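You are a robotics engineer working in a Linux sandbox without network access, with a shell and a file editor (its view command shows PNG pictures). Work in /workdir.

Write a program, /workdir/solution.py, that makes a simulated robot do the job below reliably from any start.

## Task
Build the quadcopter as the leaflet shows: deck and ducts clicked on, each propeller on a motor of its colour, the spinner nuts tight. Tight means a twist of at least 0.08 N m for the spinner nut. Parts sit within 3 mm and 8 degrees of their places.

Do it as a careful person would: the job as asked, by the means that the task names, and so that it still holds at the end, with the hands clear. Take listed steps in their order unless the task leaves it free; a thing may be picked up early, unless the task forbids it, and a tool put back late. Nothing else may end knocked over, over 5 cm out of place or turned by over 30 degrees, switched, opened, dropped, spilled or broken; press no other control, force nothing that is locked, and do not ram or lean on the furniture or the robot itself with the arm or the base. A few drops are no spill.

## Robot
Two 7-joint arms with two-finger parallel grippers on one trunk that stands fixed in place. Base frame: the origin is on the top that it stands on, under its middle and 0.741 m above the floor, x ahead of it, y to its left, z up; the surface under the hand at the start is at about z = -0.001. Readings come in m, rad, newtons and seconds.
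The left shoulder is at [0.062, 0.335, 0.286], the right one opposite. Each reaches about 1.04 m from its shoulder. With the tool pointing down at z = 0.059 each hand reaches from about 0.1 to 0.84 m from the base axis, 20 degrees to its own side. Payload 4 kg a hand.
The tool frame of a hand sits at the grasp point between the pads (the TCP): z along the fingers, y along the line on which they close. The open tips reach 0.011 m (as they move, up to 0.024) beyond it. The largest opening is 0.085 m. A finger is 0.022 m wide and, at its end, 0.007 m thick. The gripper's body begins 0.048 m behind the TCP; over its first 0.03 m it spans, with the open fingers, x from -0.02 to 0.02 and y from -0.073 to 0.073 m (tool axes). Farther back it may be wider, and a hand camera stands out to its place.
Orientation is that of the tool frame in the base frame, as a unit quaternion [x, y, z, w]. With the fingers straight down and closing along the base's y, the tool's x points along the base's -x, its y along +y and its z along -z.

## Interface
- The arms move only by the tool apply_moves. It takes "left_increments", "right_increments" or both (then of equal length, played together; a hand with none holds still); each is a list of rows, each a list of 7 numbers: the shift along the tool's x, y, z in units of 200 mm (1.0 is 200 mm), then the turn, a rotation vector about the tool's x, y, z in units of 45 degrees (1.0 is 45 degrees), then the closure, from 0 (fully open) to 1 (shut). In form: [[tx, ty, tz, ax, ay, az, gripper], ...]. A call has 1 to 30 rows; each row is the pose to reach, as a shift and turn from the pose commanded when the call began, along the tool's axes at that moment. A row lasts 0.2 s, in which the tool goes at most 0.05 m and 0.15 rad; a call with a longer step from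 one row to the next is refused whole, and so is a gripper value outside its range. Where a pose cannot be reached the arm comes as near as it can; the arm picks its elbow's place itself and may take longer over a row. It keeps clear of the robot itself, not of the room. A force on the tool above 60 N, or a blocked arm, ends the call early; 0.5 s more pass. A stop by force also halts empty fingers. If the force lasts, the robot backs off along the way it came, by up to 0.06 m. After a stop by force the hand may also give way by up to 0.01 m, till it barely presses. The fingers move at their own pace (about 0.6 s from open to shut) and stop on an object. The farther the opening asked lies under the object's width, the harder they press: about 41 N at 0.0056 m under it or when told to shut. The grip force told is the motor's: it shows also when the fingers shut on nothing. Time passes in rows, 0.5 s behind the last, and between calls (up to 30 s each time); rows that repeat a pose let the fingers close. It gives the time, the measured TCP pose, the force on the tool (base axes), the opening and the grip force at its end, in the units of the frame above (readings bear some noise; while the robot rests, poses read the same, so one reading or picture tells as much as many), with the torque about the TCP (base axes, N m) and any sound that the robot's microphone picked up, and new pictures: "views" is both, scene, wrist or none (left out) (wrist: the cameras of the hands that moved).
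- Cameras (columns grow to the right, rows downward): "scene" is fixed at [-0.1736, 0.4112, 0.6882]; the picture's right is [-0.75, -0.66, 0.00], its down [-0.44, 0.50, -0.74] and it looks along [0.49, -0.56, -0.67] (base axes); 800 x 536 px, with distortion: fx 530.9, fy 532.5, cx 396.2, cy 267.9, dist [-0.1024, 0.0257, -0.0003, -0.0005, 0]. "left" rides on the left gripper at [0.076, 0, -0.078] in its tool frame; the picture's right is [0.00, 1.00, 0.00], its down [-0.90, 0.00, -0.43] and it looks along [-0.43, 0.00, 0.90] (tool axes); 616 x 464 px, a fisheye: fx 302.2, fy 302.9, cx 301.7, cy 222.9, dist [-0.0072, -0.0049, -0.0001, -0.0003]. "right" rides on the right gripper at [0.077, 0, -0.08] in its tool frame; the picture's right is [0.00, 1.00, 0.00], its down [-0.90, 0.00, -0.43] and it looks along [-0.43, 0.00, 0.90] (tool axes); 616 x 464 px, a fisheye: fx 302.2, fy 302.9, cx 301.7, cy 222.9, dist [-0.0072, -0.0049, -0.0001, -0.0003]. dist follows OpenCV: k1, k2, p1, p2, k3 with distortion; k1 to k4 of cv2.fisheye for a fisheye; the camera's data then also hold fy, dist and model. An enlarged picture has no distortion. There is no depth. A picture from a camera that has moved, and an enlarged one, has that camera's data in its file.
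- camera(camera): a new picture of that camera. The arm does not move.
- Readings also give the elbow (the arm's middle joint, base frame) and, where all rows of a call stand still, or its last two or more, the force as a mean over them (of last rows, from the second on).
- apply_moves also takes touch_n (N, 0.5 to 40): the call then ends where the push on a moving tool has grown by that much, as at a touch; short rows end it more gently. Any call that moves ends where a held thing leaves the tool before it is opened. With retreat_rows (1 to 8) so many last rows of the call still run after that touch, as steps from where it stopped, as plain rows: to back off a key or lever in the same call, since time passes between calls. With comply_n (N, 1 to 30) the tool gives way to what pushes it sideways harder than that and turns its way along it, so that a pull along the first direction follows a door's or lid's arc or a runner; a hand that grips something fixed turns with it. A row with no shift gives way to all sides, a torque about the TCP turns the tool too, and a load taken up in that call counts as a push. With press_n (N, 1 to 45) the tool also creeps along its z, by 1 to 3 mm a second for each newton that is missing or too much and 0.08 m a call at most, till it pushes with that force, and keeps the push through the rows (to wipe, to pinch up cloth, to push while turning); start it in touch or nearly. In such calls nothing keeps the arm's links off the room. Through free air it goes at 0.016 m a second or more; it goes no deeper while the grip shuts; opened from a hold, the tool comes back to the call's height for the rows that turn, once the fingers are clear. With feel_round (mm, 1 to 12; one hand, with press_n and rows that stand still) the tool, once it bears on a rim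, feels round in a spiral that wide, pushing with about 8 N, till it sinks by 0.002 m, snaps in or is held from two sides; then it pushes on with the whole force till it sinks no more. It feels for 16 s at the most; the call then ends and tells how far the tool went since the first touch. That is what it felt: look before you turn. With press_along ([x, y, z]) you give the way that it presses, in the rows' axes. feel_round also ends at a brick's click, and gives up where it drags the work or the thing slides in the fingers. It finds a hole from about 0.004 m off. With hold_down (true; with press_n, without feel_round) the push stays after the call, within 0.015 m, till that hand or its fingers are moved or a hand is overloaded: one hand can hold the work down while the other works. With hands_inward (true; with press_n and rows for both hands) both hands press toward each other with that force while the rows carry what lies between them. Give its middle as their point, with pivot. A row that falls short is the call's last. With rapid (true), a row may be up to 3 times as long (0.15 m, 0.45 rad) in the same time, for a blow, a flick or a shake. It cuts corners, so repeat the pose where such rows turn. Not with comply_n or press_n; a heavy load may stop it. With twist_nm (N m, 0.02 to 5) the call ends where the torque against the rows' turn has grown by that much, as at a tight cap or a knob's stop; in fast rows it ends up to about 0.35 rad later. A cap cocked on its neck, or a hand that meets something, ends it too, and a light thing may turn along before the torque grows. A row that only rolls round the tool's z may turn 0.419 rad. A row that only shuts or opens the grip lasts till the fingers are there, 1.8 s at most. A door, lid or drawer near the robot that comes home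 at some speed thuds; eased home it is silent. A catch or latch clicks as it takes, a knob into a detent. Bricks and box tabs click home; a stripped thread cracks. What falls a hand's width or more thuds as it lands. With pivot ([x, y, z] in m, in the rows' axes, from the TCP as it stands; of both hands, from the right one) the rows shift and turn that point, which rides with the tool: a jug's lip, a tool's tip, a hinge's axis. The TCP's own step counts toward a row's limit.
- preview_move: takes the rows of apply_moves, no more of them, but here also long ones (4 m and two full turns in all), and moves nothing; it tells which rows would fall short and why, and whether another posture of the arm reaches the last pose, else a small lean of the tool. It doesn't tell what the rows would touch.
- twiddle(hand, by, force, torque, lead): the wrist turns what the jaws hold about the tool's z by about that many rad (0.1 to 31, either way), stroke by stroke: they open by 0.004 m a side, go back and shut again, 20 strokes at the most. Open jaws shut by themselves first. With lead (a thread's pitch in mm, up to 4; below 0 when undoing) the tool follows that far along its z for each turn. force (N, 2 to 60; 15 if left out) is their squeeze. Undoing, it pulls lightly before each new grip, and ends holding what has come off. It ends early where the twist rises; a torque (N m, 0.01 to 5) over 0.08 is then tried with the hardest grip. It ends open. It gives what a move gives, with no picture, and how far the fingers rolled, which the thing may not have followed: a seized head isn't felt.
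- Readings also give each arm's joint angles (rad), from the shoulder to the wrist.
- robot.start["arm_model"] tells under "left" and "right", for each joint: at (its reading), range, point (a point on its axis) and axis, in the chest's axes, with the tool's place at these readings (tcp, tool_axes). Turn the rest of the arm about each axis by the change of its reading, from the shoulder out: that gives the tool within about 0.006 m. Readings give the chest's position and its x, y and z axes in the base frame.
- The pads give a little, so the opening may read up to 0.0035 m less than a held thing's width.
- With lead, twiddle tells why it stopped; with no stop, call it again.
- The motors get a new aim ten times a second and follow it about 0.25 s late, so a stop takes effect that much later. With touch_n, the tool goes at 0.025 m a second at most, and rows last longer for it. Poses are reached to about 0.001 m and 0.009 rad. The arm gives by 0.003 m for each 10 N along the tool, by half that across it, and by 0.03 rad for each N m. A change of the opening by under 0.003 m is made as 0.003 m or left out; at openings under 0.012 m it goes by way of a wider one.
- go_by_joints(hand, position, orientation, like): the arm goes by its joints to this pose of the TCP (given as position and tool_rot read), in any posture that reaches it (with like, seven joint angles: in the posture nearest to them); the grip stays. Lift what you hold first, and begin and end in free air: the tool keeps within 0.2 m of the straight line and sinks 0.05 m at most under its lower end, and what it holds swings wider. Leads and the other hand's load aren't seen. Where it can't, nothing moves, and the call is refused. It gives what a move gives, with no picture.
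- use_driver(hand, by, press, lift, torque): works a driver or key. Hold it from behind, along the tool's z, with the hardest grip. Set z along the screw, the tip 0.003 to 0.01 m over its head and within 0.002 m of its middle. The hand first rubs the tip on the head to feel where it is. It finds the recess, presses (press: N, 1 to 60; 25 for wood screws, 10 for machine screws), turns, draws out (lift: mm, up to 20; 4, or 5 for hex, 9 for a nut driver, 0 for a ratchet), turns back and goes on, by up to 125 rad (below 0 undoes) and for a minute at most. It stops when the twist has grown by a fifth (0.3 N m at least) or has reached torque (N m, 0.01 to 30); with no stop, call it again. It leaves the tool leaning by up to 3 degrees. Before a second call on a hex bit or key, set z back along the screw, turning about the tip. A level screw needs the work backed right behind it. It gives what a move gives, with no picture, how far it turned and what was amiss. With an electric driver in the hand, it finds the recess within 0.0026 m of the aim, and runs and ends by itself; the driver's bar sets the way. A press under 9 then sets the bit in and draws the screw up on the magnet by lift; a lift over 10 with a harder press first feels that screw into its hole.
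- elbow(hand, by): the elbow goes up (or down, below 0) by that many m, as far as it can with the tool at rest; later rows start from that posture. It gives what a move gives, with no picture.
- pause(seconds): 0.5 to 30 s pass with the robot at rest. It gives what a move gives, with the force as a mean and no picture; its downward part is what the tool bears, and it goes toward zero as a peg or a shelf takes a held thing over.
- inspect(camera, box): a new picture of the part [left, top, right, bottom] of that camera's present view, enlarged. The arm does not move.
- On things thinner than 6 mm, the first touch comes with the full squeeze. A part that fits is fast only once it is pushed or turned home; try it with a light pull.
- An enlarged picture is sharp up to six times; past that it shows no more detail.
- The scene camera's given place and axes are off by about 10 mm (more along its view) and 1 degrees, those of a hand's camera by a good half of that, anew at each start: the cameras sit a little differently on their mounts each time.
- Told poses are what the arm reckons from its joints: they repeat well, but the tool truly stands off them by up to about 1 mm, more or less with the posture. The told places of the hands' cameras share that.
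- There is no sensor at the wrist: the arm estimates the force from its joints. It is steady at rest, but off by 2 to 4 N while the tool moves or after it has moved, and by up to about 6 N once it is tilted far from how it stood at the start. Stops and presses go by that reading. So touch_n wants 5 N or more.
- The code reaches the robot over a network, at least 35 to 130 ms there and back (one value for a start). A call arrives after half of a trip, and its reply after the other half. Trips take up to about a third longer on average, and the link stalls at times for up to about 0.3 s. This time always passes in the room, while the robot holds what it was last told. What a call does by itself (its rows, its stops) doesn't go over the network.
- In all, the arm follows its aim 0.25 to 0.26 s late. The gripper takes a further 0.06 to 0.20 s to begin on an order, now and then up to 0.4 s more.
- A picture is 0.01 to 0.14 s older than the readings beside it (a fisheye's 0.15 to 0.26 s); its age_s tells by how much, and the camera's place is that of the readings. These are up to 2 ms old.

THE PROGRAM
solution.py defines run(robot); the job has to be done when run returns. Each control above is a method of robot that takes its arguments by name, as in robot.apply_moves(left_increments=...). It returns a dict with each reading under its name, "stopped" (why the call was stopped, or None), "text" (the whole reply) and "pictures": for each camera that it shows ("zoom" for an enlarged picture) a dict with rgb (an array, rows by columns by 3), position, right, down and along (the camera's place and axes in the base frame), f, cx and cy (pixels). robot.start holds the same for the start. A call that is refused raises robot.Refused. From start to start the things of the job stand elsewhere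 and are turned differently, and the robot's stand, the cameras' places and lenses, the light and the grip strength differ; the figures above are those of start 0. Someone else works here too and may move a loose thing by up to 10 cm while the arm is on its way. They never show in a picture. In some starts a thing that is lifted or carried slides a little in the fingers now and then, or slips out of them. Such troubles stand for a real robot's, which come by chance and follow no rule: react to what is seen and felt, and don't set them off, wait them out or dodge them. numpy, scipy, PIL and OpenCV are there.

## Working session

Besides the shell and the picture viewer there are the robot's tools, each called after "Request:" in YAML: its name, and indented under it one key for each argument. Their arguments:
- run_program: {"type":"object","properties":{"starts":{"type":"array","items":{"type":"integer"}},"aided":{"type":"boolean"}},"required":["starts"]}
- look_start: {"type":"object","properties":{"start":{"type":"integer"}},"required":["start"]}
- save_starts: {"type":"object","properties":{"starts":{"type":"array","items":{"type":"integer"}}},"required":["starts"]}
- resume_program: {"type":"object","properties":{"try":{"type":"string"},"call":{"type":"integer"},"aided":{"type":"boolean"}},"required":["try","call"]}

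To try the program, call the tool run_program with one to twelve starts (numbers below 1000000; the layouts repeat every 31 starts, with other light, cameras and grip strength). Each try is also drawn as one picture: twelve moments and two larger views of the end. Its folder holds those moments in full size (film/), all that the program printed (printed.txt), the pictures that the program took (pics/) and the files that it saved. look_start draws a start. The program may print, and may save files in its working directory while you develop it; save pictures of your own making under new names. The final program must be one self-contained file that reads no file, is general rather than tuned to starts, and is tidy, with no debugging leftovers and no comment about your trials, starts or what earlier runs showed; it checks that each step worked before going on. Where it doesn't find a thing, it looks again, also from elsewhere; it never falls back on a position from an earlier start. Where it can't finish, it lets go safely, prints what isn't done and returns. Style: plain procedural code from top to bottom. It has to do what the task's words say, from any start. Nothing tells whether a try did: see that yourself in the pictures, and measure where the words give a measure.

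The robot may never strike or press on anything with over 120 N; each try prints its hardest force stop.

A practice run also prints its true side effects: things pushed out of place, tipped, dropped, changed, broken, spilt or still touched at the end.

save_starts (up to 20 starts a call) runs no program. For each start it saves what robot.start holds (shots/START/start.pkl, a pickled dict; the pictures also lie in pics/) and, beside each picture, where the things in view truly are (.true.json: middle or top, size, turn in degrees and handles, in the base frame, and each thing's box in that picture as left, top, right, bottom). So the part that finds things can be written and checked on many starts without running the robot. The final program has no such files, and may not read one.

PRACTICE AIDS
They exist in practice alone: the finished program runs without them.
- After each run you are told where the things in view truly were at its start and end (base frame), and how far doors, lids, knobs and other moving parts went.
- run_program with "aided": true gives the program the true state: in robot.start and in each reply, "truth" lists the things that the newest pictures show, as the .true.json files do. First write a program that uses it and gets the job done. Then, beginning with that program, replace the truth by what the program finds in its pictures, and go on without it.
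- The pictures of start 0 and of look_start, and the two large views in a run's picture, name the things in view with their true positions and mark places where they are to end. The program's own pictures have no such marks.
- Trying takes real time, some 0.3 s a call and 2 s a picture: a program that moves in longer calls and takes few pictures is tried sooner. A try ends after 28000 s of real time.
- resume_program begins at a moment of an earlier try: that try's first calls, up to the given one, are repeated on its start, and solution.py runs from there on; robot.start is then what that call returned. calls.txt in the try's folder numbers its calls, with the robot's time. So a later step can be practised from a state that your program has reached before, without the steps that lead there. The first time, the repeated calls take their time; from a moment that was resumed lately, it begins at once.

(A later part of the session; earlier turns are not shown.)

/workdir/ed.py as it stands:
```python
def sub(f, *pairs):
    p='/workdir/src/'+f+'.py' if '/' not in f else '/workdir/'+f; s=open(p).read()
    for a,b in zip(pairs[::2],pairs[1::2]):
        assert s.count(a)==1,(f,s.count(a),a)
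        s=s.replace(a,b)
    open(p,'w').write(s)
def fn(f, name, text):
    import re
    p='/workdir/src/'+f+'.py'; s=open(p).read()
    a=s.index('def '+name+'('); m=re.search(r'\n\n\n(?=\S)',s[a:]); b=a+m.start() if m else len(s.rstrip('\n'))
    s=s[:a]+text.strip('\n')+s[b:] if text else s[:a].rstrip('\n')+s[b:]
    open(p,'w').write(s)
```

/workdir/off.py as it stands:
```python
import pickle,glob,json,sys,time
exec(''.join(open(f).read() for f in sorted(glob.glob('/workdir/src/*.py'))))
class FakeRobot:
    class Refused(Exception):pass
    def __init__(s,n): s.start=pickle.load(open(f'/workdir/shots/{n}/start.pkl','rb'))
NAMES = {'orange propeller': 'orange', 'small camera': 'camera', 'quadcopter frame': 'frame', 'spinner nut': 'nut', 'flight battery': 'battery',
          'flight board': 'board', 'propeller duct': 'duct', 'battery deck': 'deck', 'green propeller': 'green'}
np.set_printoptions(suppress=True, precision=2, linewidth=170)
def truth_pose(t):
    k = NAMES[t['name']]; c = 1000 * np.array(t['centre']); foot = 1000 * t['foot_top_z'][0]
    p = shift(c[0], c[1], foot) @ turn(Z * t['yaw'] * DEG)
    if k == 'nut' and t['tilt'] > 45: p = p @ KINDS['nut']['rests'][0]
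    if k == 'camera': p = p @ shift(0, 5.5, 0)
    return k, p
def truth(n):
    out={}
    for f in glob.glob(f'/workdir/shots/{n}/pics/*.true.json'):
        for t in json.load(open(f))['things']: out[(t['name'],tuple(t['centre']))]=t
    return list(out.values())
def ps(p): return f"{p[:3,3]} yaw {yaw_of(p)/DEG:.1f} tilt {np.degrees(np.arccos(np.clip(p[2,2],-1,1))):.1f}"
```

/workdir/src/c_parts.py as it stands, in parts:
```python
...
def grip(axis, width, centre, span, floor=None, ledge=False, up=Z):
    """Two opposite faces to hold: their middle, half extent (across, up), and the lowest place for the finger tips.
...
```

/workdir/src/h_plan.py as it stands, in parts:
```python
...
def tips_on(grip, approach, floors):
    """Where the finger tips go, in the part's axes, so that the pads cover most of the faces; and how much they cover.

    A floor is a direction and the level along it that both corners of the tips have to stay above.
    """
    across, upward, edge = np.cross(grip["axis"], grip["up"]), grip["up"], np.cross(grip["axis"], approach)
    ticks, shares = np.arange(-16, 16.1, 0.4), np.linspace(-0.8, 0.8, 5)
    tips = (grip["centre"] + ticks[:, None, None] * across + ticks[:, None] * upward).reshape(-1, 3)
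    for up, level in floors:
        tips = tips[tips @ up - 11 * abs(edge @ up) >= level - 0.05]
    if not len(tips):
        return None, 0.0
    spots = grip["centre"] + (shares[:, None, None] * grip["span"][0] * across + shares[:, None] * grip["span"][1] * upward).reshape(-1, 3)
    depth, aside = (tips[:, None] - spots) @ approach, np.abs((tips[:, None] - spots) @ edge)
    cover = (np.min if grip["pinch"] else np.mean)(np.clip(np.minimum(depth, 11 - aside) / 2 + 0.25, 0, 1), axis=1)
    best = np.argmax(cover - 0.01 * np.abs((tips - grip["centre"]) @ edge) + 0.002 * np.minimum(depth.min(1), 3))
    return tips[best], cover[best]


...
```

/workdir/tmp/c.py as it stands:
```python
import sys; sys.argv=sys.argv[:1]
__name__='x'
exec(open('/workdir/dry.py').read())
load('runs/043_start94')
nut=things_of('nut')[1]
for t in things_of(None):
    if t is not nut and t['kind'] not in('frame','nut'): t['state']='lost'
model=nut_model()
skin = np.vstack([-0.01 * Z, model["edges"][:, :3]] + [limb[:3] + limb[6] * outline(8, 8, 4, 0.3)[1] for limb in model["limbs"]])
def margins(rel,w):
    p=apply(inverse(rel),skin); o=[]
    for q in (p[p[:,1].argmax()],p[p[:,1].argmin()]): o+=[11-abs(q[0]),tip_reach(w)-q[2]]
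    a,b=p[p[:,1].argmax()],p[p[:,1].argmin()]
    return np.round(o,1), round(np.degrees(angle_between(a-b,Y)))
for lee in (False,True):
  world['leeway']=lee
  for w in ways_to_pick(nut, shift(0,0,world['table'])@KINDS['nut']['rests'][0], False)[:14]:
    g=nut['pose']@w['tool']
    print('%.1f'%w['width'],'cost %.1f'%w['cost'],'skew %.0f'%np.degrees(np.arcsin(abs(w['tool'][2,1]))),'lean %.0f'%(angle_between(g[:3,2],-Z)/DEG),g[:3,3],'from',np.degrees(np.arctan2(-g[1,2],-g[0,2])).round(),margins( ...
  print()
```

```bash
cd /workdir && cp -r src src_bak14 && python3 - <<'E'
exec(open('ed.py').read())
sub('h_plan','''    cover = (np.min if grip["pinch"] else np.mean)(np.clip(np.minimum(depth, 11 - aside) / 2 + 0.25, 0, 1), axis=1)
    best = np.argmax(cover - 0.01 * np.abs((tips - grip["centre"]) @ edge) + 0.002 * np.minimum(depth.min(1), 3))
''','''    margin = np.minimum(depth, 11 - aside)
    cover = (np.min if grip["pinch"] else np.mean)(np.clip(margin / 2 + 0.25, 0, 1), axis=1)
    spare = 0.05 * np.minimum(margin.min(1), 4) if grip["pinch"] else 0.002 * np.minimum(depth.min(1), 3)
    best = np.argmax(cover + spare - 0.01 * np.abs((tips - grip["centre"]) @ edge))
''')
E
timeout 500 python3 tmp/c.py; cat dry.py | head -80; cat tmp/pin.py
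```

```text
23.1 cost 9.4 skew 50 lean 60 [  97.76 -449.25   14.73] from 24.0 (array([5.2, 3.6, 4.3, 6.7]), 8) (array([6.1, 2.2, 4.3, 6.9]), 12)
23.5 cost 9.5 skew 60 lean 60 [  97.38 -446.74   14.7 ] from 34.0 (array([4.7, 4.6, 5.3, 5. ]), 2) (array([5.5, 3.2, 4.7, 6.1]), 7)
22.3 cost 9.7 skew 40 lean 60 [  97.69 -451.73   14.76] from 14.0 (array([5.8, 2.7, 3.4, 8.4]), 15) (array([6.6, 1.3, 3.4, 8.4]), 20)

23.1 cost 9.4 skew 50 lean 60 [  97.76 -449.25   14.73] from 24.0 (array([5.2, 3.6, 4.3, 6.7]), 8) (array([6.1, 2.2, 4.3, 6.9]), 12)
23.5 cost 9.5 skew 60 lean 60 [  97.38 -446.74   14.7 ] from 34.0 (array([4.7, 4.6, 5.3, 5. ]), 2) (array([5.5, 3.2, 4.7, 6.1]), 7)
22.3 cost 9.7 skew 40 lean 60 [  97.69 -451.73   14.76] from 14.0 (array([5.8, 2.7, 3.4, 8.4]), 15) (array([6.6, 1.3, 3.4, 8.4]), 20)
22.3 cost 10.9 skew 40 lean 50 [  95.32 -452.32   17.45] from 14.0 (array([6. , 2.3, 2.7, 7.4]), 15) (array([7. , 1.1, 2.6, 7.5]), 20)
22.3 cost 14.0 skew 40 lean 50 [  95.32 -452.32   17.45] from 14.0 (array([2.7, 7.4, 6. , 2.3]), 15) (array([2.6, 7.5, 7. , 1.1]), 20)

exec(open('/workdir/off.py').read())
V='-v' in sys.argv
def setj(hand,j):
    t=forward(hand,j)[0][0]; R=world['readings']
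    R[hand+'_joint angles']=list(j); R[hand+'_position']=t[:3,3]/1000; R[hand+'_tool_rot']=Rotation.from_matrix(t[:3,:3]).as_quat()
    world['arms'][hand]['aim']=t
    c,r=arm_balls(hand,j,opening_of(hand)); d=(room_distance(c[0,:-12])-r[:-12])
    st=[]; f=sys._getframe()
    while f: st.append(f.f_code.co_name); f=f.f_back
    if 'slide_leaflet' not in st:
        S['wall']=min(S['wall'],d.min())
        if d.min()<0: print('   WALL %.0f'%d.min(),r[d.argmin()],c[0,d.argmin()].round(),st[2:6])
def swing(hand,joints,pose=None):
    S['t']+=0.8+np.abs(joints-joints_of(hand)).max()/0.35; setj(hand,joints); return True
def send(hand,poses,**o):
    j=joints_of(hand); arm=world['arms'][hand]; S['t']+=0.6+0.2*len(poses)
    for pose in poses[::-3][::-1]:
        for _ in range(4):
            tool, points, axes = (v[0] for v in forward(hand, j))
            e = np.r_[(pose[:3, 3] - tool[:3, 3]) / 1000, rotvec_of(pose @ inverse(tool))]
            J = np.hstack([np.cross(axes, tool[:3, 3] - points) / 1000, axes]).T
            j=j+J.T@np.linalg.solve(J@J.T+1e-6*np.eye(6),e)
    world['readings'][hand+'_opening']=(arm['width']-1 if arm['load'] else 85.5*(1-arm['closure']))/1000
    setj(hand,j); world['snapped']=world['snapped'] or 'press_n' in o
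    return {'stopped':None}
sight=still_there=lambda *a:True
sight_load=lambda *a:True
holding=lambda hand:bool(world['arms'][hand]['load'])
def tighten(hand): S['t']+=150; return True
def check_seat(hand,thing,seat): thing['pose']=things_of('frame')[0]['pose']@seat; return 0.
survey=lambda:None
meets_body=lambda *a:False
def find_lost():
    for t in things_of(None,"lost"):
        if t["pose"] is not None: t["state"]="loose"
look_round=lambda t:None
def take_stock(hand):
    S['log'].append('s:SLIDE'); R=world['room']; L=R['leaflets']==0; side=CELLS@R['axes'][:,1]
    R['leaflets']=ndimage.distance_transform_edt(~((L|ndimage.shift(L,SLIDE/CELL*R['axes'][:2,1],order=0))&(side>world['slot'])),(0.87*CELL,CELL))
def wrapf(n):
    f=globals()[n]
    def g(*a,**k):
        t=time.time(); src=ps(a[0]['pose']) if isinstance(a[0],dict) else ''; r=f(*a,**k)
        if n=='travel':
            if not r: pickle.dump((world,a),open('tmp/route_%s_%d.pkl'%(S['dir'].split('start')[-1],min(3,S['log'].count('!travel'))),'wb')); S['log'].append('!travel'); V and print('   travel FAILED',a[0],ps(a[1]))
        elif a[1] is not None:
            S['log'].append(('' if n=='mount' else n[0]+':')+a[0]['kind'][:4]+('~' if a[1]['slack'] else '.')+a[1]['hand'][0]+('' if r else '!')); world['leeway'] and n=='relocate' and S['log'].append('lee:%.0f'%a[1]['width'])
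            V and print(n,a[0]['kind'],a[1]['hand'],src,'->',ps(a[1]['target']),'hold',ps(a[1]['tool']),r)
        return r
    globals()[n]=g
_ro=roll_out
def roll_out(t):
    r=_ro(t); r and S['log'].append('s:ROLL'+'+'*bool(world['leeway'])); return r
for n in ('mount','relocate','travel','shove'):
    if n in globals(): wrapf(n)
def load(d):
    world.clear(); world.update(pickle.load(open(f'{d}/world.pkl','rb'))); world.setdefault('taken',[]); world.setdefault('foreign',np.False_); world['slot']=None; world['leeway']=0; world['falls']=[]; world['dice']=np.random.default_rng(0); S['dir']=d
    for k in ('inside','leaflets','clutter'):
        if world['room'][k].shape[0]==300: world['room'][k]=np.pad(world['room'][k],((40,0),(10,0)),mode='edge')[:330,:440]
    for t in world['things']: t.setdefault('faint',False); t.setdefault('snapped',False); t.setdefault('moves',0); t.setdefault('rolls',0)
    for a in world['arms'].values(): a.setdefault('met',[])
    world['fixtures']=[(stand_model(),HERE)]+[f[:2] for f in world['fixtures'][1:]]
    if len(world['fixtures'])>1:
        R=world['room']; cl=(R['clutter']==0)&~(distance_to(*world['fixtures'][1][:2],CELLS.reshape(-1,3)).reshape(CELLS.shape[:2])<40); R['clutter']=CELL*ndimage.distance_transform_edt(~cl)
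    S.update(t=0,wall=1e3,log=[])
S={}
if __name__=='__main__':
  for d in [a for a in sys.argv[1:] if a[0]!='-']:
    load(d); t=time.time(); lost=[t_['kind'] for t_ in things_of(None,'lost')]
    missing=[]; idle=0
    for jobs in [list(s) for s in STEPS]:
        for _ in range(12+8*len(jobs)):
            n=len(S['log'])
            if jobs: advance(jobs)
            idle=idle+1 if len(S['log'])==n else 0
            if idle>len(jobs) or sum('!' in l for l in S['log'][-8:])==8: break
        find_lost()
        if jobs: pickle.dump((world,jobs),open('tmp/stuck_%s_%s.pkl'%(d.split('start')[-1],jobs[0][0]),'wb'))
        missing+=[(j,[t_['pose'][:2,3].round().tolist() for t_ in things_of(j,'loose')]) for j in {j[0] for j in jobs}]
    print(d[-8:],'LOST' if lost else '',lost or '','MISSING' if missing else 'ok',missing or '','cpu %d robot %d wall %.0f'%(time.time()-t,S['t'],S['wall']),' '.join(l for l in S['log'] if V or ':' in l and 'r:nut' not in l or '!' in l),'nut moves',sum('r:nut' in l for l in S['log']),flush=True)
import re,glob,sys,numpy as np
tot={}
for d in sorted(sum((glob.glob('runs/'+g) for g in sys.argv[1:]),[])):
    L=open(d+'/log.txt').read().split('\n')
    for i,l in enumerate(L):
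        m=re.search(r'> take_hold <nut loose \[(.*?)\] yaw (\S+) tilt (\S+)> <plan (\w+) w(\S+) o(\S+) cost (\S+) hold \[(.*?)\] yaw (\S+) tilt (\S+) target .* tilt (\S+)>',l)
        if not m: continue
        w=float(m[5]); out='?'
        for k in range(i+1,len(L)):
            if '< take_hold False' in L[k]: out='NOGRIP'+('+sq' if any('left the tool' in x for x in L[i:k]) else ''); break
            if '< lift False' in L[k]: out='LIFT'; break
            if 'left the tool' in L[k] and any('< take_hold True' in x for x in L[i:k]): out='DROP'; break
            if '< set_down' in L[k] or '< insert' in L[k]: out='ok' if 'True' in L[k] else 'setF'; break
        op=[re.search(r'open (\S+)',x)[1] for x in L[i:k] if ' open ' in x and 'None' not in x]
        p=np.array(m[8].split(),float)
        key=('flat' if w==16.3 else 'odd', round(float(m[3])/45), round(float(m[11])/45), out); tot[key]=tot.get(key,0)+1
        if w!=16.3 or out!='ok': print(d[5:],'w%.1f'%w,'src tilt',m[3],'->',m[11],'cost',m[7],'hold',p,m[9],m[10],out,op[-1:] )
for k in sorted(tot): print(k,tot[k])
```

```bash
cd /workdir && cat src/j_main.py
```

```text
# ---------------------------------------------------------------- building

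def put_away(hand):
    """Frees a hand: what it holds goes back on the table, and what has slipped out is noted as lost."""
    arm = world["arms"][hand]
    for _ in range(2):
        if arm["load"] and holding(hand):
            thing, held = arm["load"]
            glide(hand, shift(0, 0, 25) @ tool_pose(hand), step=6)
            rest = min(KINDS[thing["kind"]]["rests"], key=lambda rest: angle_between(rest[2, :3], thing["source"][2, :3]) + rest[2, 3] / 99)
            way = {"hand": hand, "tool": inverse(held), "width": arm["width"], "slack": 0.0, "cost": 0.0}
            plan = None if thing["kind"] == "frame" else plan_shift(thing, rest, bool, [way])
            set_down(hand, plan["target"] if plan else thing["source"])
    if arm["load"] and holding(hand):
        glide(hand, shift(0, 0, arm["table"] - middle_of(arm["load"][0])[2]) @ tool_pose(hand), step=4, touch_n=6)
    if arm["load"]:
        let_go(hand, "lost", back=45 * holding(hand))


def relocate(thing, plan):
    """Takes a part to another place on the table."""
    if plan is None:
        return False
    done = take_hold(thing, plan) and lift(plan["hand"]) and set_down(plan["hand"], plan["target"])
    put_away(plan["hand"])
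    thing["moves"] += done
    return done


def clear_away(thing):
    return relocate(thing, plan_handier(thing, can_stand_up))


def settle_frame(away=0):
    """Sees to it that the frame stands where all its seats can be worked on; False while that is not yet so."""
    frame = things_of("frame")[0]
    world["site"] = frame["pose"]
    sites = building_sites(away)
    if sites[0] is frame["pose"]:
        return True
    ways = ways_to_pick(frame, frame["pose"], False)[:6]
    for site in sites[:40]:
        blockers = in_the_way("frame", site)
        plans = plan_setting(frame, ways, [site])
        if ways and (blockers or plans):
            world["site"] = site
            clear_away(blockers[0]) if blockers else relocate(frame, plans[0])
            return False
    return True


def distance_over(thing, place):
    """A part's distance from a pose with which it is lined up; None if it is not."""
    distance, angle = gap(thing["pose"], place)
    if KINDS[thing["kind"]]["symmetry"] > 4:
        angle = angle_between(thing["pose"][:3, 2], Z)
    return distance if np.linalg.norm((thing["pose"] - place)[:2, 3]) < 2.5 and angle < 6 * DEG else None


def check_seat(hand, thing, seat):
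    """Measures a part that has been let go on the frame: its distance from its seat, or None if it is not over it."""
    frame, model = things_of("frame")[0], KINDS[thing["kind"]]["model"]
    if not keep_to_frame(hand):
        return None
    thing["pose"] = place = frame["pose"] @ seat
    spread = (0.3, 0.3, 2, 0.3, 0.3, 5) if thing["kind"] == "nut" else (1, 1, 1 if KINDS[thing["kind"]]["press"] else 0.1, 2, 2, 5)
    starts = [shift(0, 0, z) @ place for z in np.arange(0, 2 * KINDS[thing["kind"]]["proud"] + 0.1, 3)]
    found = best_fit(model, starts, portrait(hand, model, place, 8), spread, others=neighbours(thing, place[:3, 3]),
                     reaches=(2, 1.5, 0.9, 0.55, 0.35))
    if agrees(found):
        thing["pose"] = found["pose"]
    elif not sight(hand, thing, 10):
        thing["state"] = "lost"
        return None
    return distance_over(thing, place)


def make_fast(hand, thing, seat):
    """Lets go of a part in its seat, presses it home or screws it down where that is asked, and checks it."""
    name, frame = thing["kind"], things_of("frame")[0]
    fast = tighten(hand) if name == "nut" else world["snapped"] or not KINDS[name]["press"]
    grasp = inverse(frame["pose"]) @ tool_pose(hand)
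    let_go(hand, "loose")
    for _ in range(4):
        distance = check_seat(hand, thing, seat)
        if distance is None or fast and distance < 2.2:
            return distance is not None
        if name == "nut":
            fast = arrive(hand, frame["pose"] @ grasp, 3) and tighten(hand)
            grasp = inverse(frame["pose"]) @ tool_pose(hand)
            glide(hand, shift(0, 0, 45) @ tool_pose(hand), step=6)
        elif KINDS[name]["press"]:
            hand, fast = press_home(name, seat), world["snapped"] or KINDS[name]["press"][2] is not CLICK
            if hand is None:
                break
    return False


def seat_under(thing, seat):
    """The seat, turned as the part is, if the part already lies in it and only has to be made fast; else None."""
    facts, frame = KINDS[thing["kind"]], things_of("frame")[0]
    for k in range(facts["symmetry"]):
        target = seat @ turn(Z * 2 * PI * k / facts["symmetry"])
        distance = distance_over(thing, frame["pose"] @ target)
        if distance is not None and distance < 2 * facts["proud"] + 2:
            return target
    return None


def mount(thing, plan):
    """Picks a part up, sets it into its seat and makes it fast."""
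    hand, frame = plan["hand"], things_of("frame")[0]
    if not take_hold(thing, plan):
        return False
    seat, world["snapped"] = seat_under(thing, plan["target"]), thing["snapped"]
    for _ in range(3 if seat is None and lift(hand) else 0):
        if holding(hand) and insert(hand, shift(0, 0, KINDS[thing["kind"]]["proud"]) @ plan["target"]):
            seat = plan["target"]
            break
        if holding(hand):
            look_round(frame)
    if seat is not None and make_fast(hand, thing, seat):
        thing.update(state="seated", on_frame=seat, pose=frame["pose"] @ seat)
    thing["snapped"] = world["snapped"]
    put_away(hand)
    return thing["state"] == "seated"


def make_room(parts):
    """Clears the way to parts that no hand or camera can get at.

    First a nut is rolled out, then the fingers may go right up to the walls and the leaflet's foot, then the leaflet is
    slid aside, then the neighbours are moved.
    """
    if any(thing["kind"] == "nut" and thing["state"] == "loose" and thing["pose"][2, 2] < 0.5 and thing["rolls"] < 4
           and fixed_distance(middle_of(thing)[None])[0] < 25 and roll_out(thing) for thing in parts):
        return True
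    if not world["leeway"] and any(room_distance(place_of(thing)[None])[0] < 100 for thing in parts):
        world["leeway"] = True
        return True
    depths = [middle_of(thing) @ world["room"]["axes"][:, 0] for thing in parts]
    if world["slot"] is None and max(depths, default=0) > world["room"]["back"] - LEAFLET - 20 and slide_leaflet():
        return True
    world["taken"] += [(place_of(thing), 130) for thing in parts]
    near = [(distance_to(model_of(other["kind"]), other["pose"], place_of(thing)[None])[0] + 70 * (other["kind"] == "frame"), other)
            for thing in parts for other in things_of(None, "loose") if other is not thing and other["moves"] < 4]
    return any(distance < 125 and (not settle_frame(220) if other["kind"] == "frame" else clear_away(other))
               for distance, other in sorted(near, key=lambda entry: entry[0]))


def advance(jobs):
    """Does the next thing that brings one of a step's jobs on; a job that is done leaves the list."""
    if things_of(None, "lost"):
        find_lost()
    frame = things_of("frame")[0]
    if frame["state"] == "lost" or not settle_frame():
        return
    jobs.sort(key=lambda job: (1, 0, 2)[min(2, len(in_the_way(job[0], frame["pose"] @ job[1])))])
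    name, seat = jobs[0]
    jobs.append(jobs.pop(0))
    blockers = in_the_way(name, frame["pose"] @ seat)
    parts = [thing for thing in blockers if thing["kind"] == name][:1] or things_of(name, "loose")
    for thing in blockers:
        if not any(thing is part for part in parts):
            plan = plan_handier(thing, can_stand_up)
            if plan or any(thing is other for other in in_the_way(name, frame["pose"] @ seat, 3)):
                relocate(thing, plan) if plan else make_room([thing])
                return
    plans = [(thing, plan_seating(thing, seat)) for thing in parts]
    plans = sorted((entry for entry in plans if entry[1]), key=lambda entry: entry[1]["cost"])
    if plans:
        if mount(*plans[0]):
            jobs.pop()
            world.update(taken=[], leeway=False)
        return
    for thing in sorted(parts, key=lambda thing: len(thing["failures"]) - can_stand_up(thing)):
        plan = plan_handier(thing, lambda moved: plan_seating(moved, seat))
        if plan:
            if relocate(thing, plan):
                jobs.insert(0, jobs.pop())
            elif len(thing["failures"]) % 3 == 2 and thing["state"] == "loose":
                make_room([thing])
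            return
    if not make_room(parts + [thing for thing in things_of(name, "lost") if thing["pose"] is not None and has_fallen(name, place_of(thing))]):
        for thing in parts:
            thing["state"] = "lost"


def build(steps):
    """Works through the leaflet's steps; what is done is struck from them."""
    survey()
    for jobs in steps if any(arm["calibrated"] for arm in world["arms"].values()) else ():
        for _ in range(12 + 8 * len(jobs)):
            if jobs:
                advance(jobs)
        if jobs:
            break


def run(robot):
    set_up(robot)
    steps = [list(step) for step in STEPS]
    try:
        build(steps)
    except robot.Refused as refusal:
        print(f"The robot refused a call: {refusal}")
    for hand in sorted(HANDS, key=lambda hand: world["arms"][hand]["parked"]):
        put_away(hand)
        park(hand)
    missing = [KINDS[name]["title"] for jobs in steps for name, _ in jobs]
    print("Not fitted: " + ", ".join(missing) + "." if missing else "The quadcopter is built.")
```

```bash
cd /workdir && grep -n "take_hold <nut\|roll_out\|meets_body\|make_room\|left the tool\|< take_hold" runs/043_start94/log.txt | tail -60 | cut -c1-260
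```

```text
1581:> make_room [{'kind': 'nut', 'pose': array([[   0.  ,    0.67,    0.74,  -30.86],
1583:< make_room False  (0.0s)
1608:> make_room [{'kind': 'nut', 'pose': array([[   0.  ,    0.67,    0.74,  -31.17],
1610:< make_room False  (0.0s)
1635:> make_room [{'kind': 'nut', 'pose': array([[   0.  ,    0.67,    0.74,  -31.1 ],
1637:< make_room False  (0.0s)
1662:> make_room [{'kind': 'nut', 'pose': array([[   0.  ,    0.67,    0.74,  -31.18],
1664:< make_room False  (0.0s)
1689:> make_room [{'kind': 'nut', 'pose': array([[   0.  ,    0.67,    0.74,  -31.23],
1691:< make_room False  (0.0s)
1716:> make_room [{'kind': 'nut', 'pose': array([[   0.  ,    0.67,    0.74,  -31.22],
1718:< make_room False  (0.0s)
1743:> make_room [{'kind': 'nut', 'pose': array([[   0.  ,    0.67,    0.74,  -31.22],
1745:< make_room False  (0.0s)
1776:> make_room [{'kind': 'nut', 'pose': array([[   0.  ,    0.67,    0.74,  -30.89],
1778:< make_room False  (0.0s)
1803:> make_room [{'kind': 'nut', 'pose': array([[   0.  ,    0.67,    0.74,  -30.93],
1805:< make_room False  (0.0s)
1836:> make_room [{'kind': 'nut', 'pose': array([[   0.  ,    0.67,    0.74,  -30.93],
1838:< make_room False  (0.0s)
1869:> make_room [{'kind': 'nut', 'pose': array([[   0.  ,    0.67,    0.74,  -30.64],
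1871:< make_room False  (0.0s)
1902:> make_room [{'kind': 'nut', 'pose': array([[   0.  ,    0.67,    0.74,  -30.91],
1904:< make_room False  (0.0s)
1929:> make_room [{'kind': 'nut', 'pose': array([[   0.  ,    0.67,    0.74,  -31.11],
1931:< make_room False  (0.0s)
1962:> make_room [{'kind': 'nut', 'pose': array([[   0.  ,    0.67,    0.74,  -30.72],
1964:< make_room False  (0.0s)
1989:> make_room [{'kind': 'nut', 'pose': array([[   0.  ,    0.67,    0.74,  -30.91],
1991:< make_room False  (0.0s)
2022:> make_room [{'kind': 'nut', 'pose': array([[   0.  ,    0.67,    0.74,  -30.83],
2024:< make_room False  (0.0s)
2055:> make_room [{'kind': 'nut', 'pose': array([[   0.  ,    0.67,    0.74,  -30.82],
2057:< make_room False  (0.0s)
2082:> make_room [{'kind': 'nut', 'pose': array([[   0.  ,    0.67,    0.74,  -30.96],
2084:< make_room False  (0.0s)
2109:> make_room [{'kind': 'nut', 'pose': array([[   0.  ,    0.67,    0.74,  -31.05],
2111:< make_room False  (0.0s)
2142:> make_room [{'kind': 'nut', 'pose': array([[   0.  ,    0.67,    0.74,  -31.22],
2144:< make_room False  (0.0s)
2169:> make_room [{'kind': 'nut', 'pose': array([[   0.  ,    0.67,    0.74,  -30.93],
2171:< make_room False  (0.0s)
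2196:> make_room [{'kind': 'nut', 'pose': array([[   0.  ,    0.67,    0.74,  -30.96],
2198:< make_room False  (0.0s)
2223:> make_room [{'kind': 'nut', 'pose': array([[   0.  ,    0.67,    0.74,  -30.96],
2225:< make_room False  (0.0s)
2256:> make_room [{'kind': 'nut', 'pose': array([[   0.  ,    0.67,    0.74,  -30.73],
2258:< make_room False  (0.0s)
2283:> make_room [{'kind': 'nut', 'pose': array([[   0.  ,    0.67,    0.74,  -30.95],
2285:< make_room False  (0.0s)
2310:> make_room [{'kind': 'nut', 'pose': array([[   0.  ,    0.67,    0.74,  -30.96],
2312:< make_room False  (0.0s)
2337:> make_room [{'kind': 'nut', 'pose': array([[   0.  ,    0.67,    0.74,  -30.95],
2339:< make_room False  (0.0s)
2364:> make_room [{'kind': 'nut', 'pose': array([[   0.  ,    0.67,    0.74,  -30.95],
2366:< make_room False  (0.0s)
2397:> make_room [{'kind': 'nut', 'pose': array([[   0.  ,    0.67,    0.74,  -30.95],
2399:< make_room False  (0.0s)
2424:> make_room [{'kind': 'nut', 'pose': array([[   0.  ,    0.67,    0.74,  -31.24],
2426:< make_room False  (0.0s)
```

```bash
cd /workdir && cat src/e_arms.py
```

```text
# ---------------------------------------------------------------- what is known of the robot and the room

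OVERHEAD = 76
LEAFLET = 240
SLIDE = 42
CELL = 4.0
CELLS = np.moveaxis(np.mgrid[-360:960:CELL, -1040:720:CELL, 0:1], 0, 3)[:, :, 0]
world = {}


def note(reply):
    """Keeps the readings of a reply."""
    world["readings"].update({key: value for key, value in reply.items() if key != "pictures"})
    heard = [line for line in reply["text"].splitlines() if line.startswith("heard")]
    world["snapped"] |= any("snap" in line or "click" in line for line in heard)
    return reply


def reading(hand, name):
    return np.array(world["readings"][f"{hand}_{name}"], float)


def tool_pose(hand):
    return shift(*1000 * reading(hand, "position")) @ turn(Rotation.from_quat(reading(hand, "tool_rot")).as_rotvec())


def opening_of(hand):
    return 1000 * float(reading(hand, "opening"))


def joints_of(hand):
    return reading(hand, "joint angles")


def other_hand(hand):
    return "left" if hand == "right" else "right"


def told_pose(picture):
    axes = Rotation.from_matrix(np.array([picture["right"], picture["down"], picture["along"]]).T)
    return shift(*1000 * np.array(picture["position"])) @ turn(axes.as_rotvec())


def set_up(robot):
    world.clear()
    world.update(robot=robot, readings={}, arms={}, views=[], fixtures=[], room=None, taken=[], falls=[], slot=None, leeway=False,
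                 table=0.0, wall=-np.inf, snapped=False, foreign=np.False_, dice=np.random.default_rng(0))
    world["things"] = [{"kind": name, "pose": None, "state": "lost", "faint": False, "snapped": False, "failures": [], "moves": 0, "rolls": 0}
                       for name, facts in KINDS.items() for _ in range(facts["count"])]
    note(robot.start)
    chest = shift(*1000 * np.array(robot.start["chest position"]))
    chest[:3, :3] = np.array(robot.start["chest axes"]).T
    for hand in HANDS:
        told, picture = robot.start["arm_model"][hand], robot.start["pictures"][hand]
        world["arms"][hand] = {
            "at": np.array(told["at"]), "range": np.array(told["range"]), "tool": tool_pose(hand), "aim": tool_pose(hand), "samples": 1,
            "points": apply(chest, 1000 * np.array(told["point"])), "axes": unit(np.array(told["axis"]) @ chest[:3, :3].T),
            "lens": picture, "mount": inverse(tool_pose(hand)) @ told_pose(picture), "error": np.eye(4),
            "cast": np.zeros(2), "wood": 0, "table": 0.0, "closure": 0.0, "load": None, "width": 0.0,
            "parked": False, "calibrated": False, "met": []}
        home = shift(290, 70, 340) @ pointing(0.3) if hand == "left" else shift(340, 80, 580) @ pointing(0.25, 0.35)
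        world["arms"][hand]["home"] = posture(hand, shift(*shoulder_of(hand)[:2]) @ home)
    world["fixtures"].append((stand_model(), HERE))


# ---------------------------------------------------------------- reach

def forward(hand, joints):
    """For rows of joint angles: the tool's poses, and a point on each joint's axis with that axis."""
    arm = world["arms"][hand]
    change = np.atleast_2d(joints) - arm["at"]
    steps = np.tile(np.eye(4), (len(change), 7, 1, 1))
    steps[..., :3, :3] = Rotation.from_rotvec((change[..., None] * arm["axes"]).reshape(-1, 3)).as_matrix().reshape(-1, 7, 3, 3)
    steps[..., :3, 3] = arm["points"] - np.einsum("nkij,kj->nki", steps[..., :3, :3], arm["points"])
    for k in range(1, 7):
        steps[:, k] = steps[:, k - 1] @ steps[:, k]
    points = np.einsum("nkij,kj->nki", steps[..., :3, :3], arm["points"]) + steps[..., :3, 3]
    return steps[:, 6] @ arm["tool"], points, np.einsum("nkij,kj->nki", steps[..., :3, :3], arm["axes"])


def shoulder_of(hand):
    points = world["arms"][hand]["points"]
    return np.r_[points[0, :2], points[1, 2]]


def in_reach(hand, pose):
    wrist = apply(pose, -309.5 * Z) - shoulder_of(hand)
    return 262 < np.linalg.norm(wrist) < 722 and np.hypot(*wrist[:2]) > 150


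def rough_postures(hand, pose):
    """The two postures with the elbow up that bring the tool near a pose, the one with the easier wrist first."""
    wrist = apply(pose, -309.5 * Z) - shoulder_of(hand)
    span, sense = np.linalg.norm(wrist), np.sign(world["arms"][hand]["axes"][0, 2])
    lean = np.arccos(wrist[2] / span) - np.arccos((421 ** 2 + span ** 2 - 314 ** 2) / (2 * 421 * span))
    arm = [sense * np.arctan2(wrist[1], wrist[0]), lean, 0, np.arccos((span ** 2 - 421 ** 2 - 314 ** 2) / (2 * 421 * 314))]
    rest = inverse(forward(hand, arm + [0, 0, 0])[0][0]) @ pose
    rolls, pitch = -sense * np.arctan2([rest[1, 2], rest[2, 1]], [rest[0, 2], -rest[2, 0]]), np.arccos(np.clip(rest[2, 2], -1, 1))
    both = np.r_[arm, rolls[0], -pitch, rolls[1]], np.r_[arm, wrap(rolls[0] + PI), pitch, wrap(rolls[1] + PI)]
    return sorted(both, key=lambda joints: abs(joints[4]) - 0.5 * np.sign(joints[5]))


def limits_of(hand):
    return world["arms"][hand]["range"].T + np.outer([1, -1], [0.95, 0.05, 1.5, 0.04, 0.4, 0.06, 0.15])


def posture(hand, pose, like=None, swivel=0.0):
    """Joint angles that put the tool at the pose, or None: like some given ones, or else with the elbow up and swivelled."""
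    if not in_reach(hand, pose):
        return None
    limits, firmness = limits_of(hand), np.array([0, 0, 1, 0, 0.08, 0, 0])
    for joints in rough_postures(hand, pose) if like is None else [like]:
        if (np.abs(np.clip(joints, *limits) - joints) > 0.3 + abs(swivel)).any():
            continue
        wish = swivel * np.eye(7)[2] if like is None else like
        for _ in range(20):
            tool, points, axes = (value[0] for value in forward(hand, joints))
            error = np.r_[(pose[:3, 3] - tool[:3, 3]) / 300, rotvec_of(pose @ inverse(tool))]
            jacobian = np.hstack([np.cross(axes, tool[:3, 3] - points) / 300, axes]).T
            step = np.linalg.solve(jacobian.T @ jacobian + 2e-4 * np.diag(firmness + 0.1),
                                   jacobian.T @ error + 2e-4 * firmness * (wish - joints))
            joints = joints + step * min(1, 0.5 / (np.abs(step).max() + 1e-9))
            if np.abs(step).max() < 0.004:
                break
        joints = wrap(joints) if like is None else joints
        if np.abs(np.clip(joints, *limits) - joints).max() <= (0 if like is None else 0.025) and np.linalg.norm(error) < 0.01:
            return joints
    return None


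def pointing(yaw, tilt=0.0):
    """The tool pointing down with its camera toward yaw; a tilt above zero brings the camera on top."""
    return turn(Z * yaw) @ turn(X * PI) @ turn(Y * tilt)


# ---------------------------------------------------------------- keeping clear

def tip_reach(opening):
    """How far the finger tips stand beyond the TCP."""
    return np.sqrt(57.15 ** 2 - (opening / 2 - 5.4) ** 2) - 32.4


def hand_balls(opening):
    """Balls (x, y, z, radius) that fill the gripper in the tool's axes."""
    half, tip, balls = opening / 2, tip_reach(opening), []
    for side in (-1, 1):
        balls += [(x, side * (half + y), tip - 1, 1) for x in (-10, -5, 0, 5, 10) for y in (1, 6)]
        balls += [(x, side * (half + 3.5), tip - z, 3.5) for x in (-7.5, 7.5) for z in (5, 11, 18, 26, 34)]
        balls += [(0, side * (half + 7.5), tip - z, 6) for z in (10, 20, 30)]
        balls += [(x, side * (half + 9), tip - 45, 8.5) for x in (-9, 9)]
        for x, y, z in np.linspace((7, half + 25, tip - 51), (10, min(56 + half / 4, 64), -62 - 0.54 * half), 5):
            balls += [(x, side * y, z, 8.5), (-x, side * y, z, 8.5)]
        balls += [(0, side * 45, -77, 15), (0, side * (half / 2 + 10), -58, 20), (0, side * 23, -85, 22), (57, side * 30, -155, 22)]
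    balls += [(-41, 0, -93, 20), (-41, 0, -112, 20), (81, 0, -98, 22), (55, 0, -114, 12), (57, 0, -155, 22)]
    return np.array(balls + [(0, 0, -z, 41) for z in (125, 160, 200, 240, 275)], float)


def balls_on_tool(tools, opening, load=None):
    """For rows of tool poses: the centres of the balls that fill the gripper and outline its load, and their radii.

    The load is a thing and its pose in the tool's axes.
    """
    balls, tools = hand_balls(opening), np.asarray(tools)
    if load:
        rim = apply(load[1], model_of(load[0]["kind"])["edges"][::5, :3])
        balls = np.vstack([balls, np.c_[rim, np.zeros(len(rim))]])
    return np.einsum("nij,kj->nki", tools[:, :3, :3], balls[:, :3]) + tools[:, None, :3, 3], balls[:, 3]


def balls_on_links(hand, joints):
    """For rows of joint angles: the centres of the balls that fill the arm, and their radii; the last twelve are its base."""
    _, points, axes = forward(hand, joints)
    centres, radii = [], []
    for joint, radius in ((5, 42), (3, 50), (1, 50)):
        centres += [points[:, [joint]] + side * 22 * axes[:, [joint]] for side in (-1, 1)]
        radii += [radius] * 2
        if joint > 1:
            centres += [points[:, [joint]] * (1 - t) + points[:, [joint - 2]] * t for t in np.arange(1, 7) / 7]
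            radii += [radius] * 6
    centres += [np.tile([*shoulder_of(hand)[:2], z], (len(points), 1, 1)) for z in range(240, 0, -30)]
    return np.concatenate(centres, 1), np.array(radii + [49] * 8)


def arm_balls(hand, joints, opening):
    """The balls of the gripper and the arm together."""
    parts = balls_on_tool(forward(hand, joints)[0], opening), balls_on_links(hand, joints)
    return tuple(np.hstack(values) for values in zip(*parts))


def distance_to(model, pose, points):
    local = apply(inverse(pose), points)
    nearest = np.full(len(points), 1e4)
    for at, hx, hy, corner, z0, z1, wall in model["solids"]:
        x, y, z = apply(at, local).T
        dx, dy, dz = np.abs(x) - hx, np.abs(y) - hy, np.maximum(z0 - z, z - z1)
        side = np.hypot(np.maximum(dx, 0), np.maximum(dy, 0)) + np.minimum(np.maximum(dx, dy), 0) - corner
        side = np.maximum(side, -side - wall)
        nearest = np.minimum(nearest, np.hypot(np.maximum(side, 0), np.maximum(dz, 0)) + np.minimum(np.maximum(side, dz), 0))
    return nearest


def stand_model():
    """The camera mast between the arms and the plates under them."""
    model = new_model()
    add_solid(model, HERE, 124, 124, 62, -20, 106)
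    add_solid(model, shift(-30), 202, 76, 16, 54, 141)
    add_solid(model, shift(0, 0, 80) @ turn(-Y * 15 * DEG), 72, 72, 36, 0, 700)
    add_solid(model, shift(-130), 200, 200, 30, 700, 950)
    for hand in HANDS:
        add_solid(model, shift(*shoulder_of(hand)[:2]), 92, 92, 0, -20, -4)
    return finished(model)


def middle_of(thing, pose=None):
    return apply(thing["pose"] if pose is None else pose, KINDS[thing["kind"]]["height"] / 2 * Z)


def on_map(values, points):
    return ndimage.map_coordinates(values, ((points - CELLS[0, 0])[:, :2] / CELL).T, order=1, mode="nearest")


def walls(height=0.0):
    """For the right wall and the back one: the way into the room, and the level along it up to which a hand may go."""
    room, doubt = world["room"], 7 * (height < 200) * (not world["leeway"]) - 2
    return (room["axes"][:, 1], room["right"] + doubt), (-room["axes"][:, 0], doubt - room["back"])


def room_distance(points):
    """The distance to the walls, to the leaflets that lean back from the bare top, and to whatever else stands on it."""
    room, height = world["room"], points[:, 2] - world["table"]
    if room is None:
        return height - 280
    ahead = 10 - 15 * world["leeway"] * (height < 35) - 0.57 * np.clip(height, 0, 270)
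    leaning = on_map(room["leaflets"], points + ahead[:, None] * room["axes"][:, 0]) * (1.25 if world["leeway"] else 1) - 1
    return np.min([np.maximum(leaning, height - 275), np.maximum(on_map(room["clutter"], points), height - 135)]
                  + [points @ way - level for way, level in walls(height)], axis=0)


def room_round(hand, points, sizes, ignore, berth, rival_joints, floor):
    """The room (mm) that balls of a hand or its arm have beyond the berth. Below zero is too near.

    The other arm counts as parked unless its joint angles are given. Floor is a least height over the table.
    """
    room = np.minimum(points[:, 2] - world["arms"][hand]["table"] - floor + 2, room_distance(points)) - berth
    for model, pose in world["fixtures"]:
        room = np.minimum(room, distance_to(model, pose, points) - min(berth, 8))
    for thing in things_of(None, "loose") + things_of(None, "seated") * all(skipped["kind"] != "frame" for skipped in ignore):
        if not any(thing is skipped for skipped in ignore):
            near = np.linalg.norm(points - middle_of(thing), axis=1) < KINDS[thing["kind"]]["radius"] + sizes + berth + 30
            if near.any():
                room[near] = np.minimum(room[near], distance_to(KINDS[thing["kind"]]["model"], thing["pose"], points[near]) - berth)
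    rival = other_hand(hand)
    theirs, radii = arm_balls(rival, world["arms"][rival]["home"] if rival_joints is None else rival_joints, opening_of(rival))
    apart = cdist(points, theirs[0, radii > 8]) - radii[radii > 8]
    return np.minimum(room, apart.min(1) - 30) - sizes


def hand_room(hand, tools, opening, load=None, ignore=(), berth=1.0, rival_joints=None, floor=0.0):
    """For rows of tool poses: the room that the gripper and its load have."""
    centres, radii = balls_on_tool(tools, opening, load)
    points, sizes = centres.reshape(-1, 3), np.tile(radii + 1.5 * (radii > 8), len(centres))
    offsets = points - shoulder_of(hand)
    base = np.minimum(np.hypot(np.hypot(*offsets.T[:2]), np.maximum(offsets[:, 2], 0)) - 49, np.linalg.norm(offsets, axis=1) - 80)
    room = room_round(hand, points, sizes, [*ignore, *(load or ())[:1]], berth, rival_joints, floor)
    return np.minimum(room, base - sizes - berth).reshape(len(centres), -1).min(1)


def arm_room(hand, joints, berth=1.0, rival_joints=None):
    """For rows of joint angles: the room that the arm's links have; postures in which it has met something are barred."""
    centres, radii = balls_on_links(hand, joints)
    sizes = np.tile(radii[:-12] + 20, len(centres))
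    room = room_round(hand, centres[:, :-12].reshape(-1, 3), sizes, (), berth, rival_joints, 0).reshape(len(centres), -1)
    barred = [np.linalg.norm(centres - met, axis=2).max(1) - 50 for met in world["arms"][hand]["met"]]
    return np.min([room.min(1), *barred], axis=0)


def free_posture(hand, poses, berth=1.0):
    """Joint angles for the first of some nearby poses, from which the arm's links stay clear in all of them; or None."""
    for swivel in (0, 0.4, -0.4, 0.8, -0.8, 1.2, -1.2) if all(in_reach(hand, pose) for pose in poses) else ():
        first = posture(hand, poses[0], swivel=swivel)
        if first is not None and arm_room(hand, first, berth)[0] >= 0:
            others = [posture(hand, pose, first) for pose in poses[1:]]
            if all(joints is not None and arm_room(hand, joints, berth)[0] >= 0 for joints in others):
                return first
    return None


def clear_posture(hand, poses, opening, load=None, ignore=(), berth=1.0):
    """Like free_posture, but the hand has to be clear too."""
    if all(in_reach(hand, pose) for pose in poses) and hand_room(hand, poses, opening, load, ignore, berth).min() >= 0:
        return free_posture(hand, poses, berth)
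    return None


def can_glide(hand, pose, ignore=()):
    """Whether hand and arm stay clear if they go on from where they are to a nearby pose."""
    joints = posture(hand, pose, joints_of(hand))
    return (joints is not None and arm_room(hand, joints)[0] > -10
            and hand_room(hand, [pose], opening_of(hand), ignore=ignore)[0] > -2)


def between(a, b):
    return np.linspace(a, b, int(np.abs((b - a) * [1, 1, 0.6, 1, 0.6, 0.6, 0.25]).max() / 0.03) + 3)


def detours(hand, ends):
    """Postures to head for from either end of a way, by turns: first above and behind the ends, then ever farther off."""
    tools, dice = forward(hand, ends)[0], world["dice"]
    for (up, back), k in itertools.product(((60, 0), (160, 0), (30, 60), (60, 150)), range(2)):
        yield posture(hand, shift(0, 0, up) @ tools[k] @ shift(0, 0, -back), ends[k])
    for spread in np.linspace(0.3, 1.2, 70):
        for k in range(2):
            aside = spread * np.r_[dice.normal(0, 100, 2), dice.uniform(20, 300), dice.normal(0, 0.4, 3)]
            yield posture(hand, nudged(tools[k], aside), ends[k])
        for k in range(2):
            yield ends[k] + spread * dice.normal(0, 0.6, 7)
        for k in range(2):
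            mixture = np.clip(dice.uniform(-0.5, 1.3, 7), 0, 1)
            yield ends[k] + mixture * ((ends[1 - k] if dice.uniform() < 0.5 else world["arms"][hand]["home"]) - ends[k])


def find_route(hand, goal):
    """Postures from the present one to the goal with a free straight way from each to the next, or None.

    The way stays high and gives everything a wide berth, except near an end that is itself low or tight.
    """
    ends, rival, opening, load = [joints_of(hand), goal], joints_of(other_hand(hand)), opening_of(hand), world["arms"][hand]["load"]

    def room(path):
        tools = forward(hand, path)[0]
        centres, radii = balls_on_tool(tools, opening, load)
        height = (centres[..., 2] - radii).min(1) - world["table"] - OVERHEAD
        return np.c_[hand_room(hand, tools, opening, load, (), 10, rival), arm_room(hand, path, 10, rival), height], tools[:, :3, 3]

    def farthest(a, b):
        path = between(a, b)
        spare, places = room(path)
        least = tight - [1.5, 3, 10] + np.maximum(cdist(places, end_places)[..., None] - [150, 150, 0], 0) * [0.06, 0.06, 0.7]
        blocked = np.flatnonzero((spare < np.minimum(least.min(1), 0)).any(1))
        return b if not len(blocked) else path[blocked[0] - 2] if blocked[0] > 2 else None

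    def grow(tree, toward):
        way = min(tree, key=lambda way: np.linalg.norm((way[-1] - toward) * [1, 1.5, 0.6, 1, 0.6, 0.6, 0.25]))
        reached = farthest(way[-1], toward)
        if reached is not None:
            tree.append([*way, reached])
        return reached

    tight, end_places = room(ends)
    if farthest(*ends) is goal:
        return ends
    trees = [[[end]] for end in ends]
    for k, joints in enumerate(detours(hand, ends)):
        node = None if joints is None else grow(trees[k % 2], np.clip(joints, *limits_of(hand)))
        if node is not None and grow(trees[1 - k % 2], node) is node:
            ahead, route = trees[0][-1][1:] + trees[1][-1][-2::-1], ends[:1]
            while ahead:
                skip = next((n for n in range(len(ahead) - 1, 0, -1) if farthest(route[-1], ahead[n]) is ahead[n]), 0)
                route, ahead = [*route, ahead[skip]], ahead[skip + 1:]
            return route
    return None


# ---------------------------------------------------------------- moving

def track_aim(hand, aim=None):
    """Keeps up with the commanded pose, from which rows count; aim is where the last call should have left it.

    The joints move in steps, so the readings scatter round that pose and are averaged.
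    """
    arm, told = world["arms"][hand], tool_pose(hand)
    if aim is None or gap(aim, told)[0] > 1.6 or gap(aim, told)[1] > 0.012:
        arm.update(aim=told, samples=0)
    else:
        arm["samples"] = min(arm["samples"] + 1, 3 if gap(aim, arm["aim"])[0] > 100 else 6)
        arm["aim"] = nudged(aim, np.r_[told[:3, 3] - aim[:3, 3], rotvec_of(told @ inverse(aim))] / arm["samples"])


def rows_for(hand, poses):
    arm = world["arms"][hand]
    steps = [inverse(arm["aim"]) @ pose for pose in poses]
    return {f"{hand}_increments": [np.r_[step[:3, 3] / 200, rotvec_of(step) / (PI / 4), arm["closure"]].tolist() for step in steps]}


def meets_body(hand, pose):
    """Whether the robot would hold the hand back from a pose, as too near to its own body."""
    return "robot's body" in world["robot"].preview_move(**rows_for(hand, [pose]))["text"]


def send(hand, poses, **options):
    """Takes the tool through the poses; the reply tells if it was stopped."""
    for first in range(0, len(poses), 30):
        part = poses[first:first + 30]
        reply = note(world["robot"].apply_moves(**rows_for(hand, part), **options))
        track_aim(hand, None if reply["stopped"] or "press_n" in options else part[-1])
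        if reply["stopped"] or gap(tool_pose(hand), part[-1])[0] > 8 or gap(tool_pose(hand), part[-1])[1] > 0.03:
            break
    return reply


def glide(hand, pose, step=15.0, **options):
    """Goes to the pose in a straight line, by so many mm a row."""
    start = world["arms"][hand]["aim"]
    distance, angle = gap(start, pose)
    count = int(max(distance / step, angle / 0.1)) + 1
    motion = np.r_[pose[:3, 3] - start[:3, 3], rotvec_of(pose @ inverse(start))]
    return send(hand, [nudged(start, motion * (k + 1) / count) for k in range(count)] + [pose], **options)


def arrive(hand, pose, step=8.0):
    return not glide(hand, pose, step)["stopped"] and gap(tool_pose(hand), pose)[0] < 2


def set_opening(hand, opening):
    arm = world["arms"][hand]
    arm["closure"] = float(np.clip(1 - opening / 85.5, 0, 1))
    return send(hand, [arm["aim"]])


def note_contact(hand, heading):
    """Bars the posture in which an arm has met something. What it meets high up and beyond the right shoulder is the wall."""
    world["arms"][hand]["met"].append(balls_on_links(hand, joints_of(hand) + 0.1 * unit(heading))[0])
    if world["room"] is not None and tool_pose(hand)[2, 3] > 220:
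        way, (centres, radii) = world["room"]["axes"][:, 1], arm_balls(hand, joints_of(hand), opening_of(hand))
        outmost = (centres[0] @ way - radii).min()
        if outmost < shoulder_of("right") @ way - 85:
            world["wall"] = max(world["wall"], outmost)
            draw_map()


def swing(hand, joints, pose=None):
    """Goes to a posture by the joints, in stages so short that the tool stays near a straight line."""
    start = joints_of(hand)
    tools = forward(hand, np.linspace(start, joints, 9))[0]
    places, pose = tools[:, :3, 3], tools[-1] if pose is None else pose
    if np.linalg.norm(places - np.linspace(places[0], places[-1], 9), axis=1).max() > 140 or places[:, 2].min() < places[::8, 2].min() - 30:
        return swing(hand, (start + joints) / 2) and swing(hand, joints, pose)
    try:
        reply = note(world["robot"].go_by_joints(hand=hand, position=(pose[:3, 3] / 1000).tolist(), like=joints.tolist(),
                                                 orientation=Rotation.from_matrix(pose[:3, :3]).as_quat().tolist()))
    except world["robot"].Refused:
        if np.abs(joints - start).max() > 0.6:
            return swing(hand, (start + joints) / 2) and swing(hand, joints, pose)
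        return not send(hand, [*forward(hand, between(start, joints))[0], pose])["stopped"] and gap(tool_pose(hand), pose)[0] < 2
    track_aim(hand, None if reply["stopped"] else pose)
    if reply["stopped"] and "left the tool" not in reply["stopped"]:
        note_contact(hand, joints - start)
    return not reply["stopped"]


def travel(hand, pose, *onward):
    """Takes the tool to a pose in free air, ready to glide onward, along a way that keeps clear of everything known."""
    world["arms"][hand]["parked"] = False
    ready = free_posture(hand, [*onward, pose])
    ready = free_posture(hand, [*onward, pose], -8) if ready is None else ready
    goal = None if ready is None else posture(hand, pose, ready)
    route = None if goal is None else find_route(hand, goal)
    return route is not None and all(swing(hand, joints) for joints in route[1:-1]) and swing(hand, goal, pose)


def park(hand):
    """Puts an arm where it is out of the other one's way."""
    arm = world["arms"][hand]
    if not arm["parked"]:
        arm["parked"] = travel(hand, forward(hand, arm["home"])[0][0])
    return arm["parked"]
```

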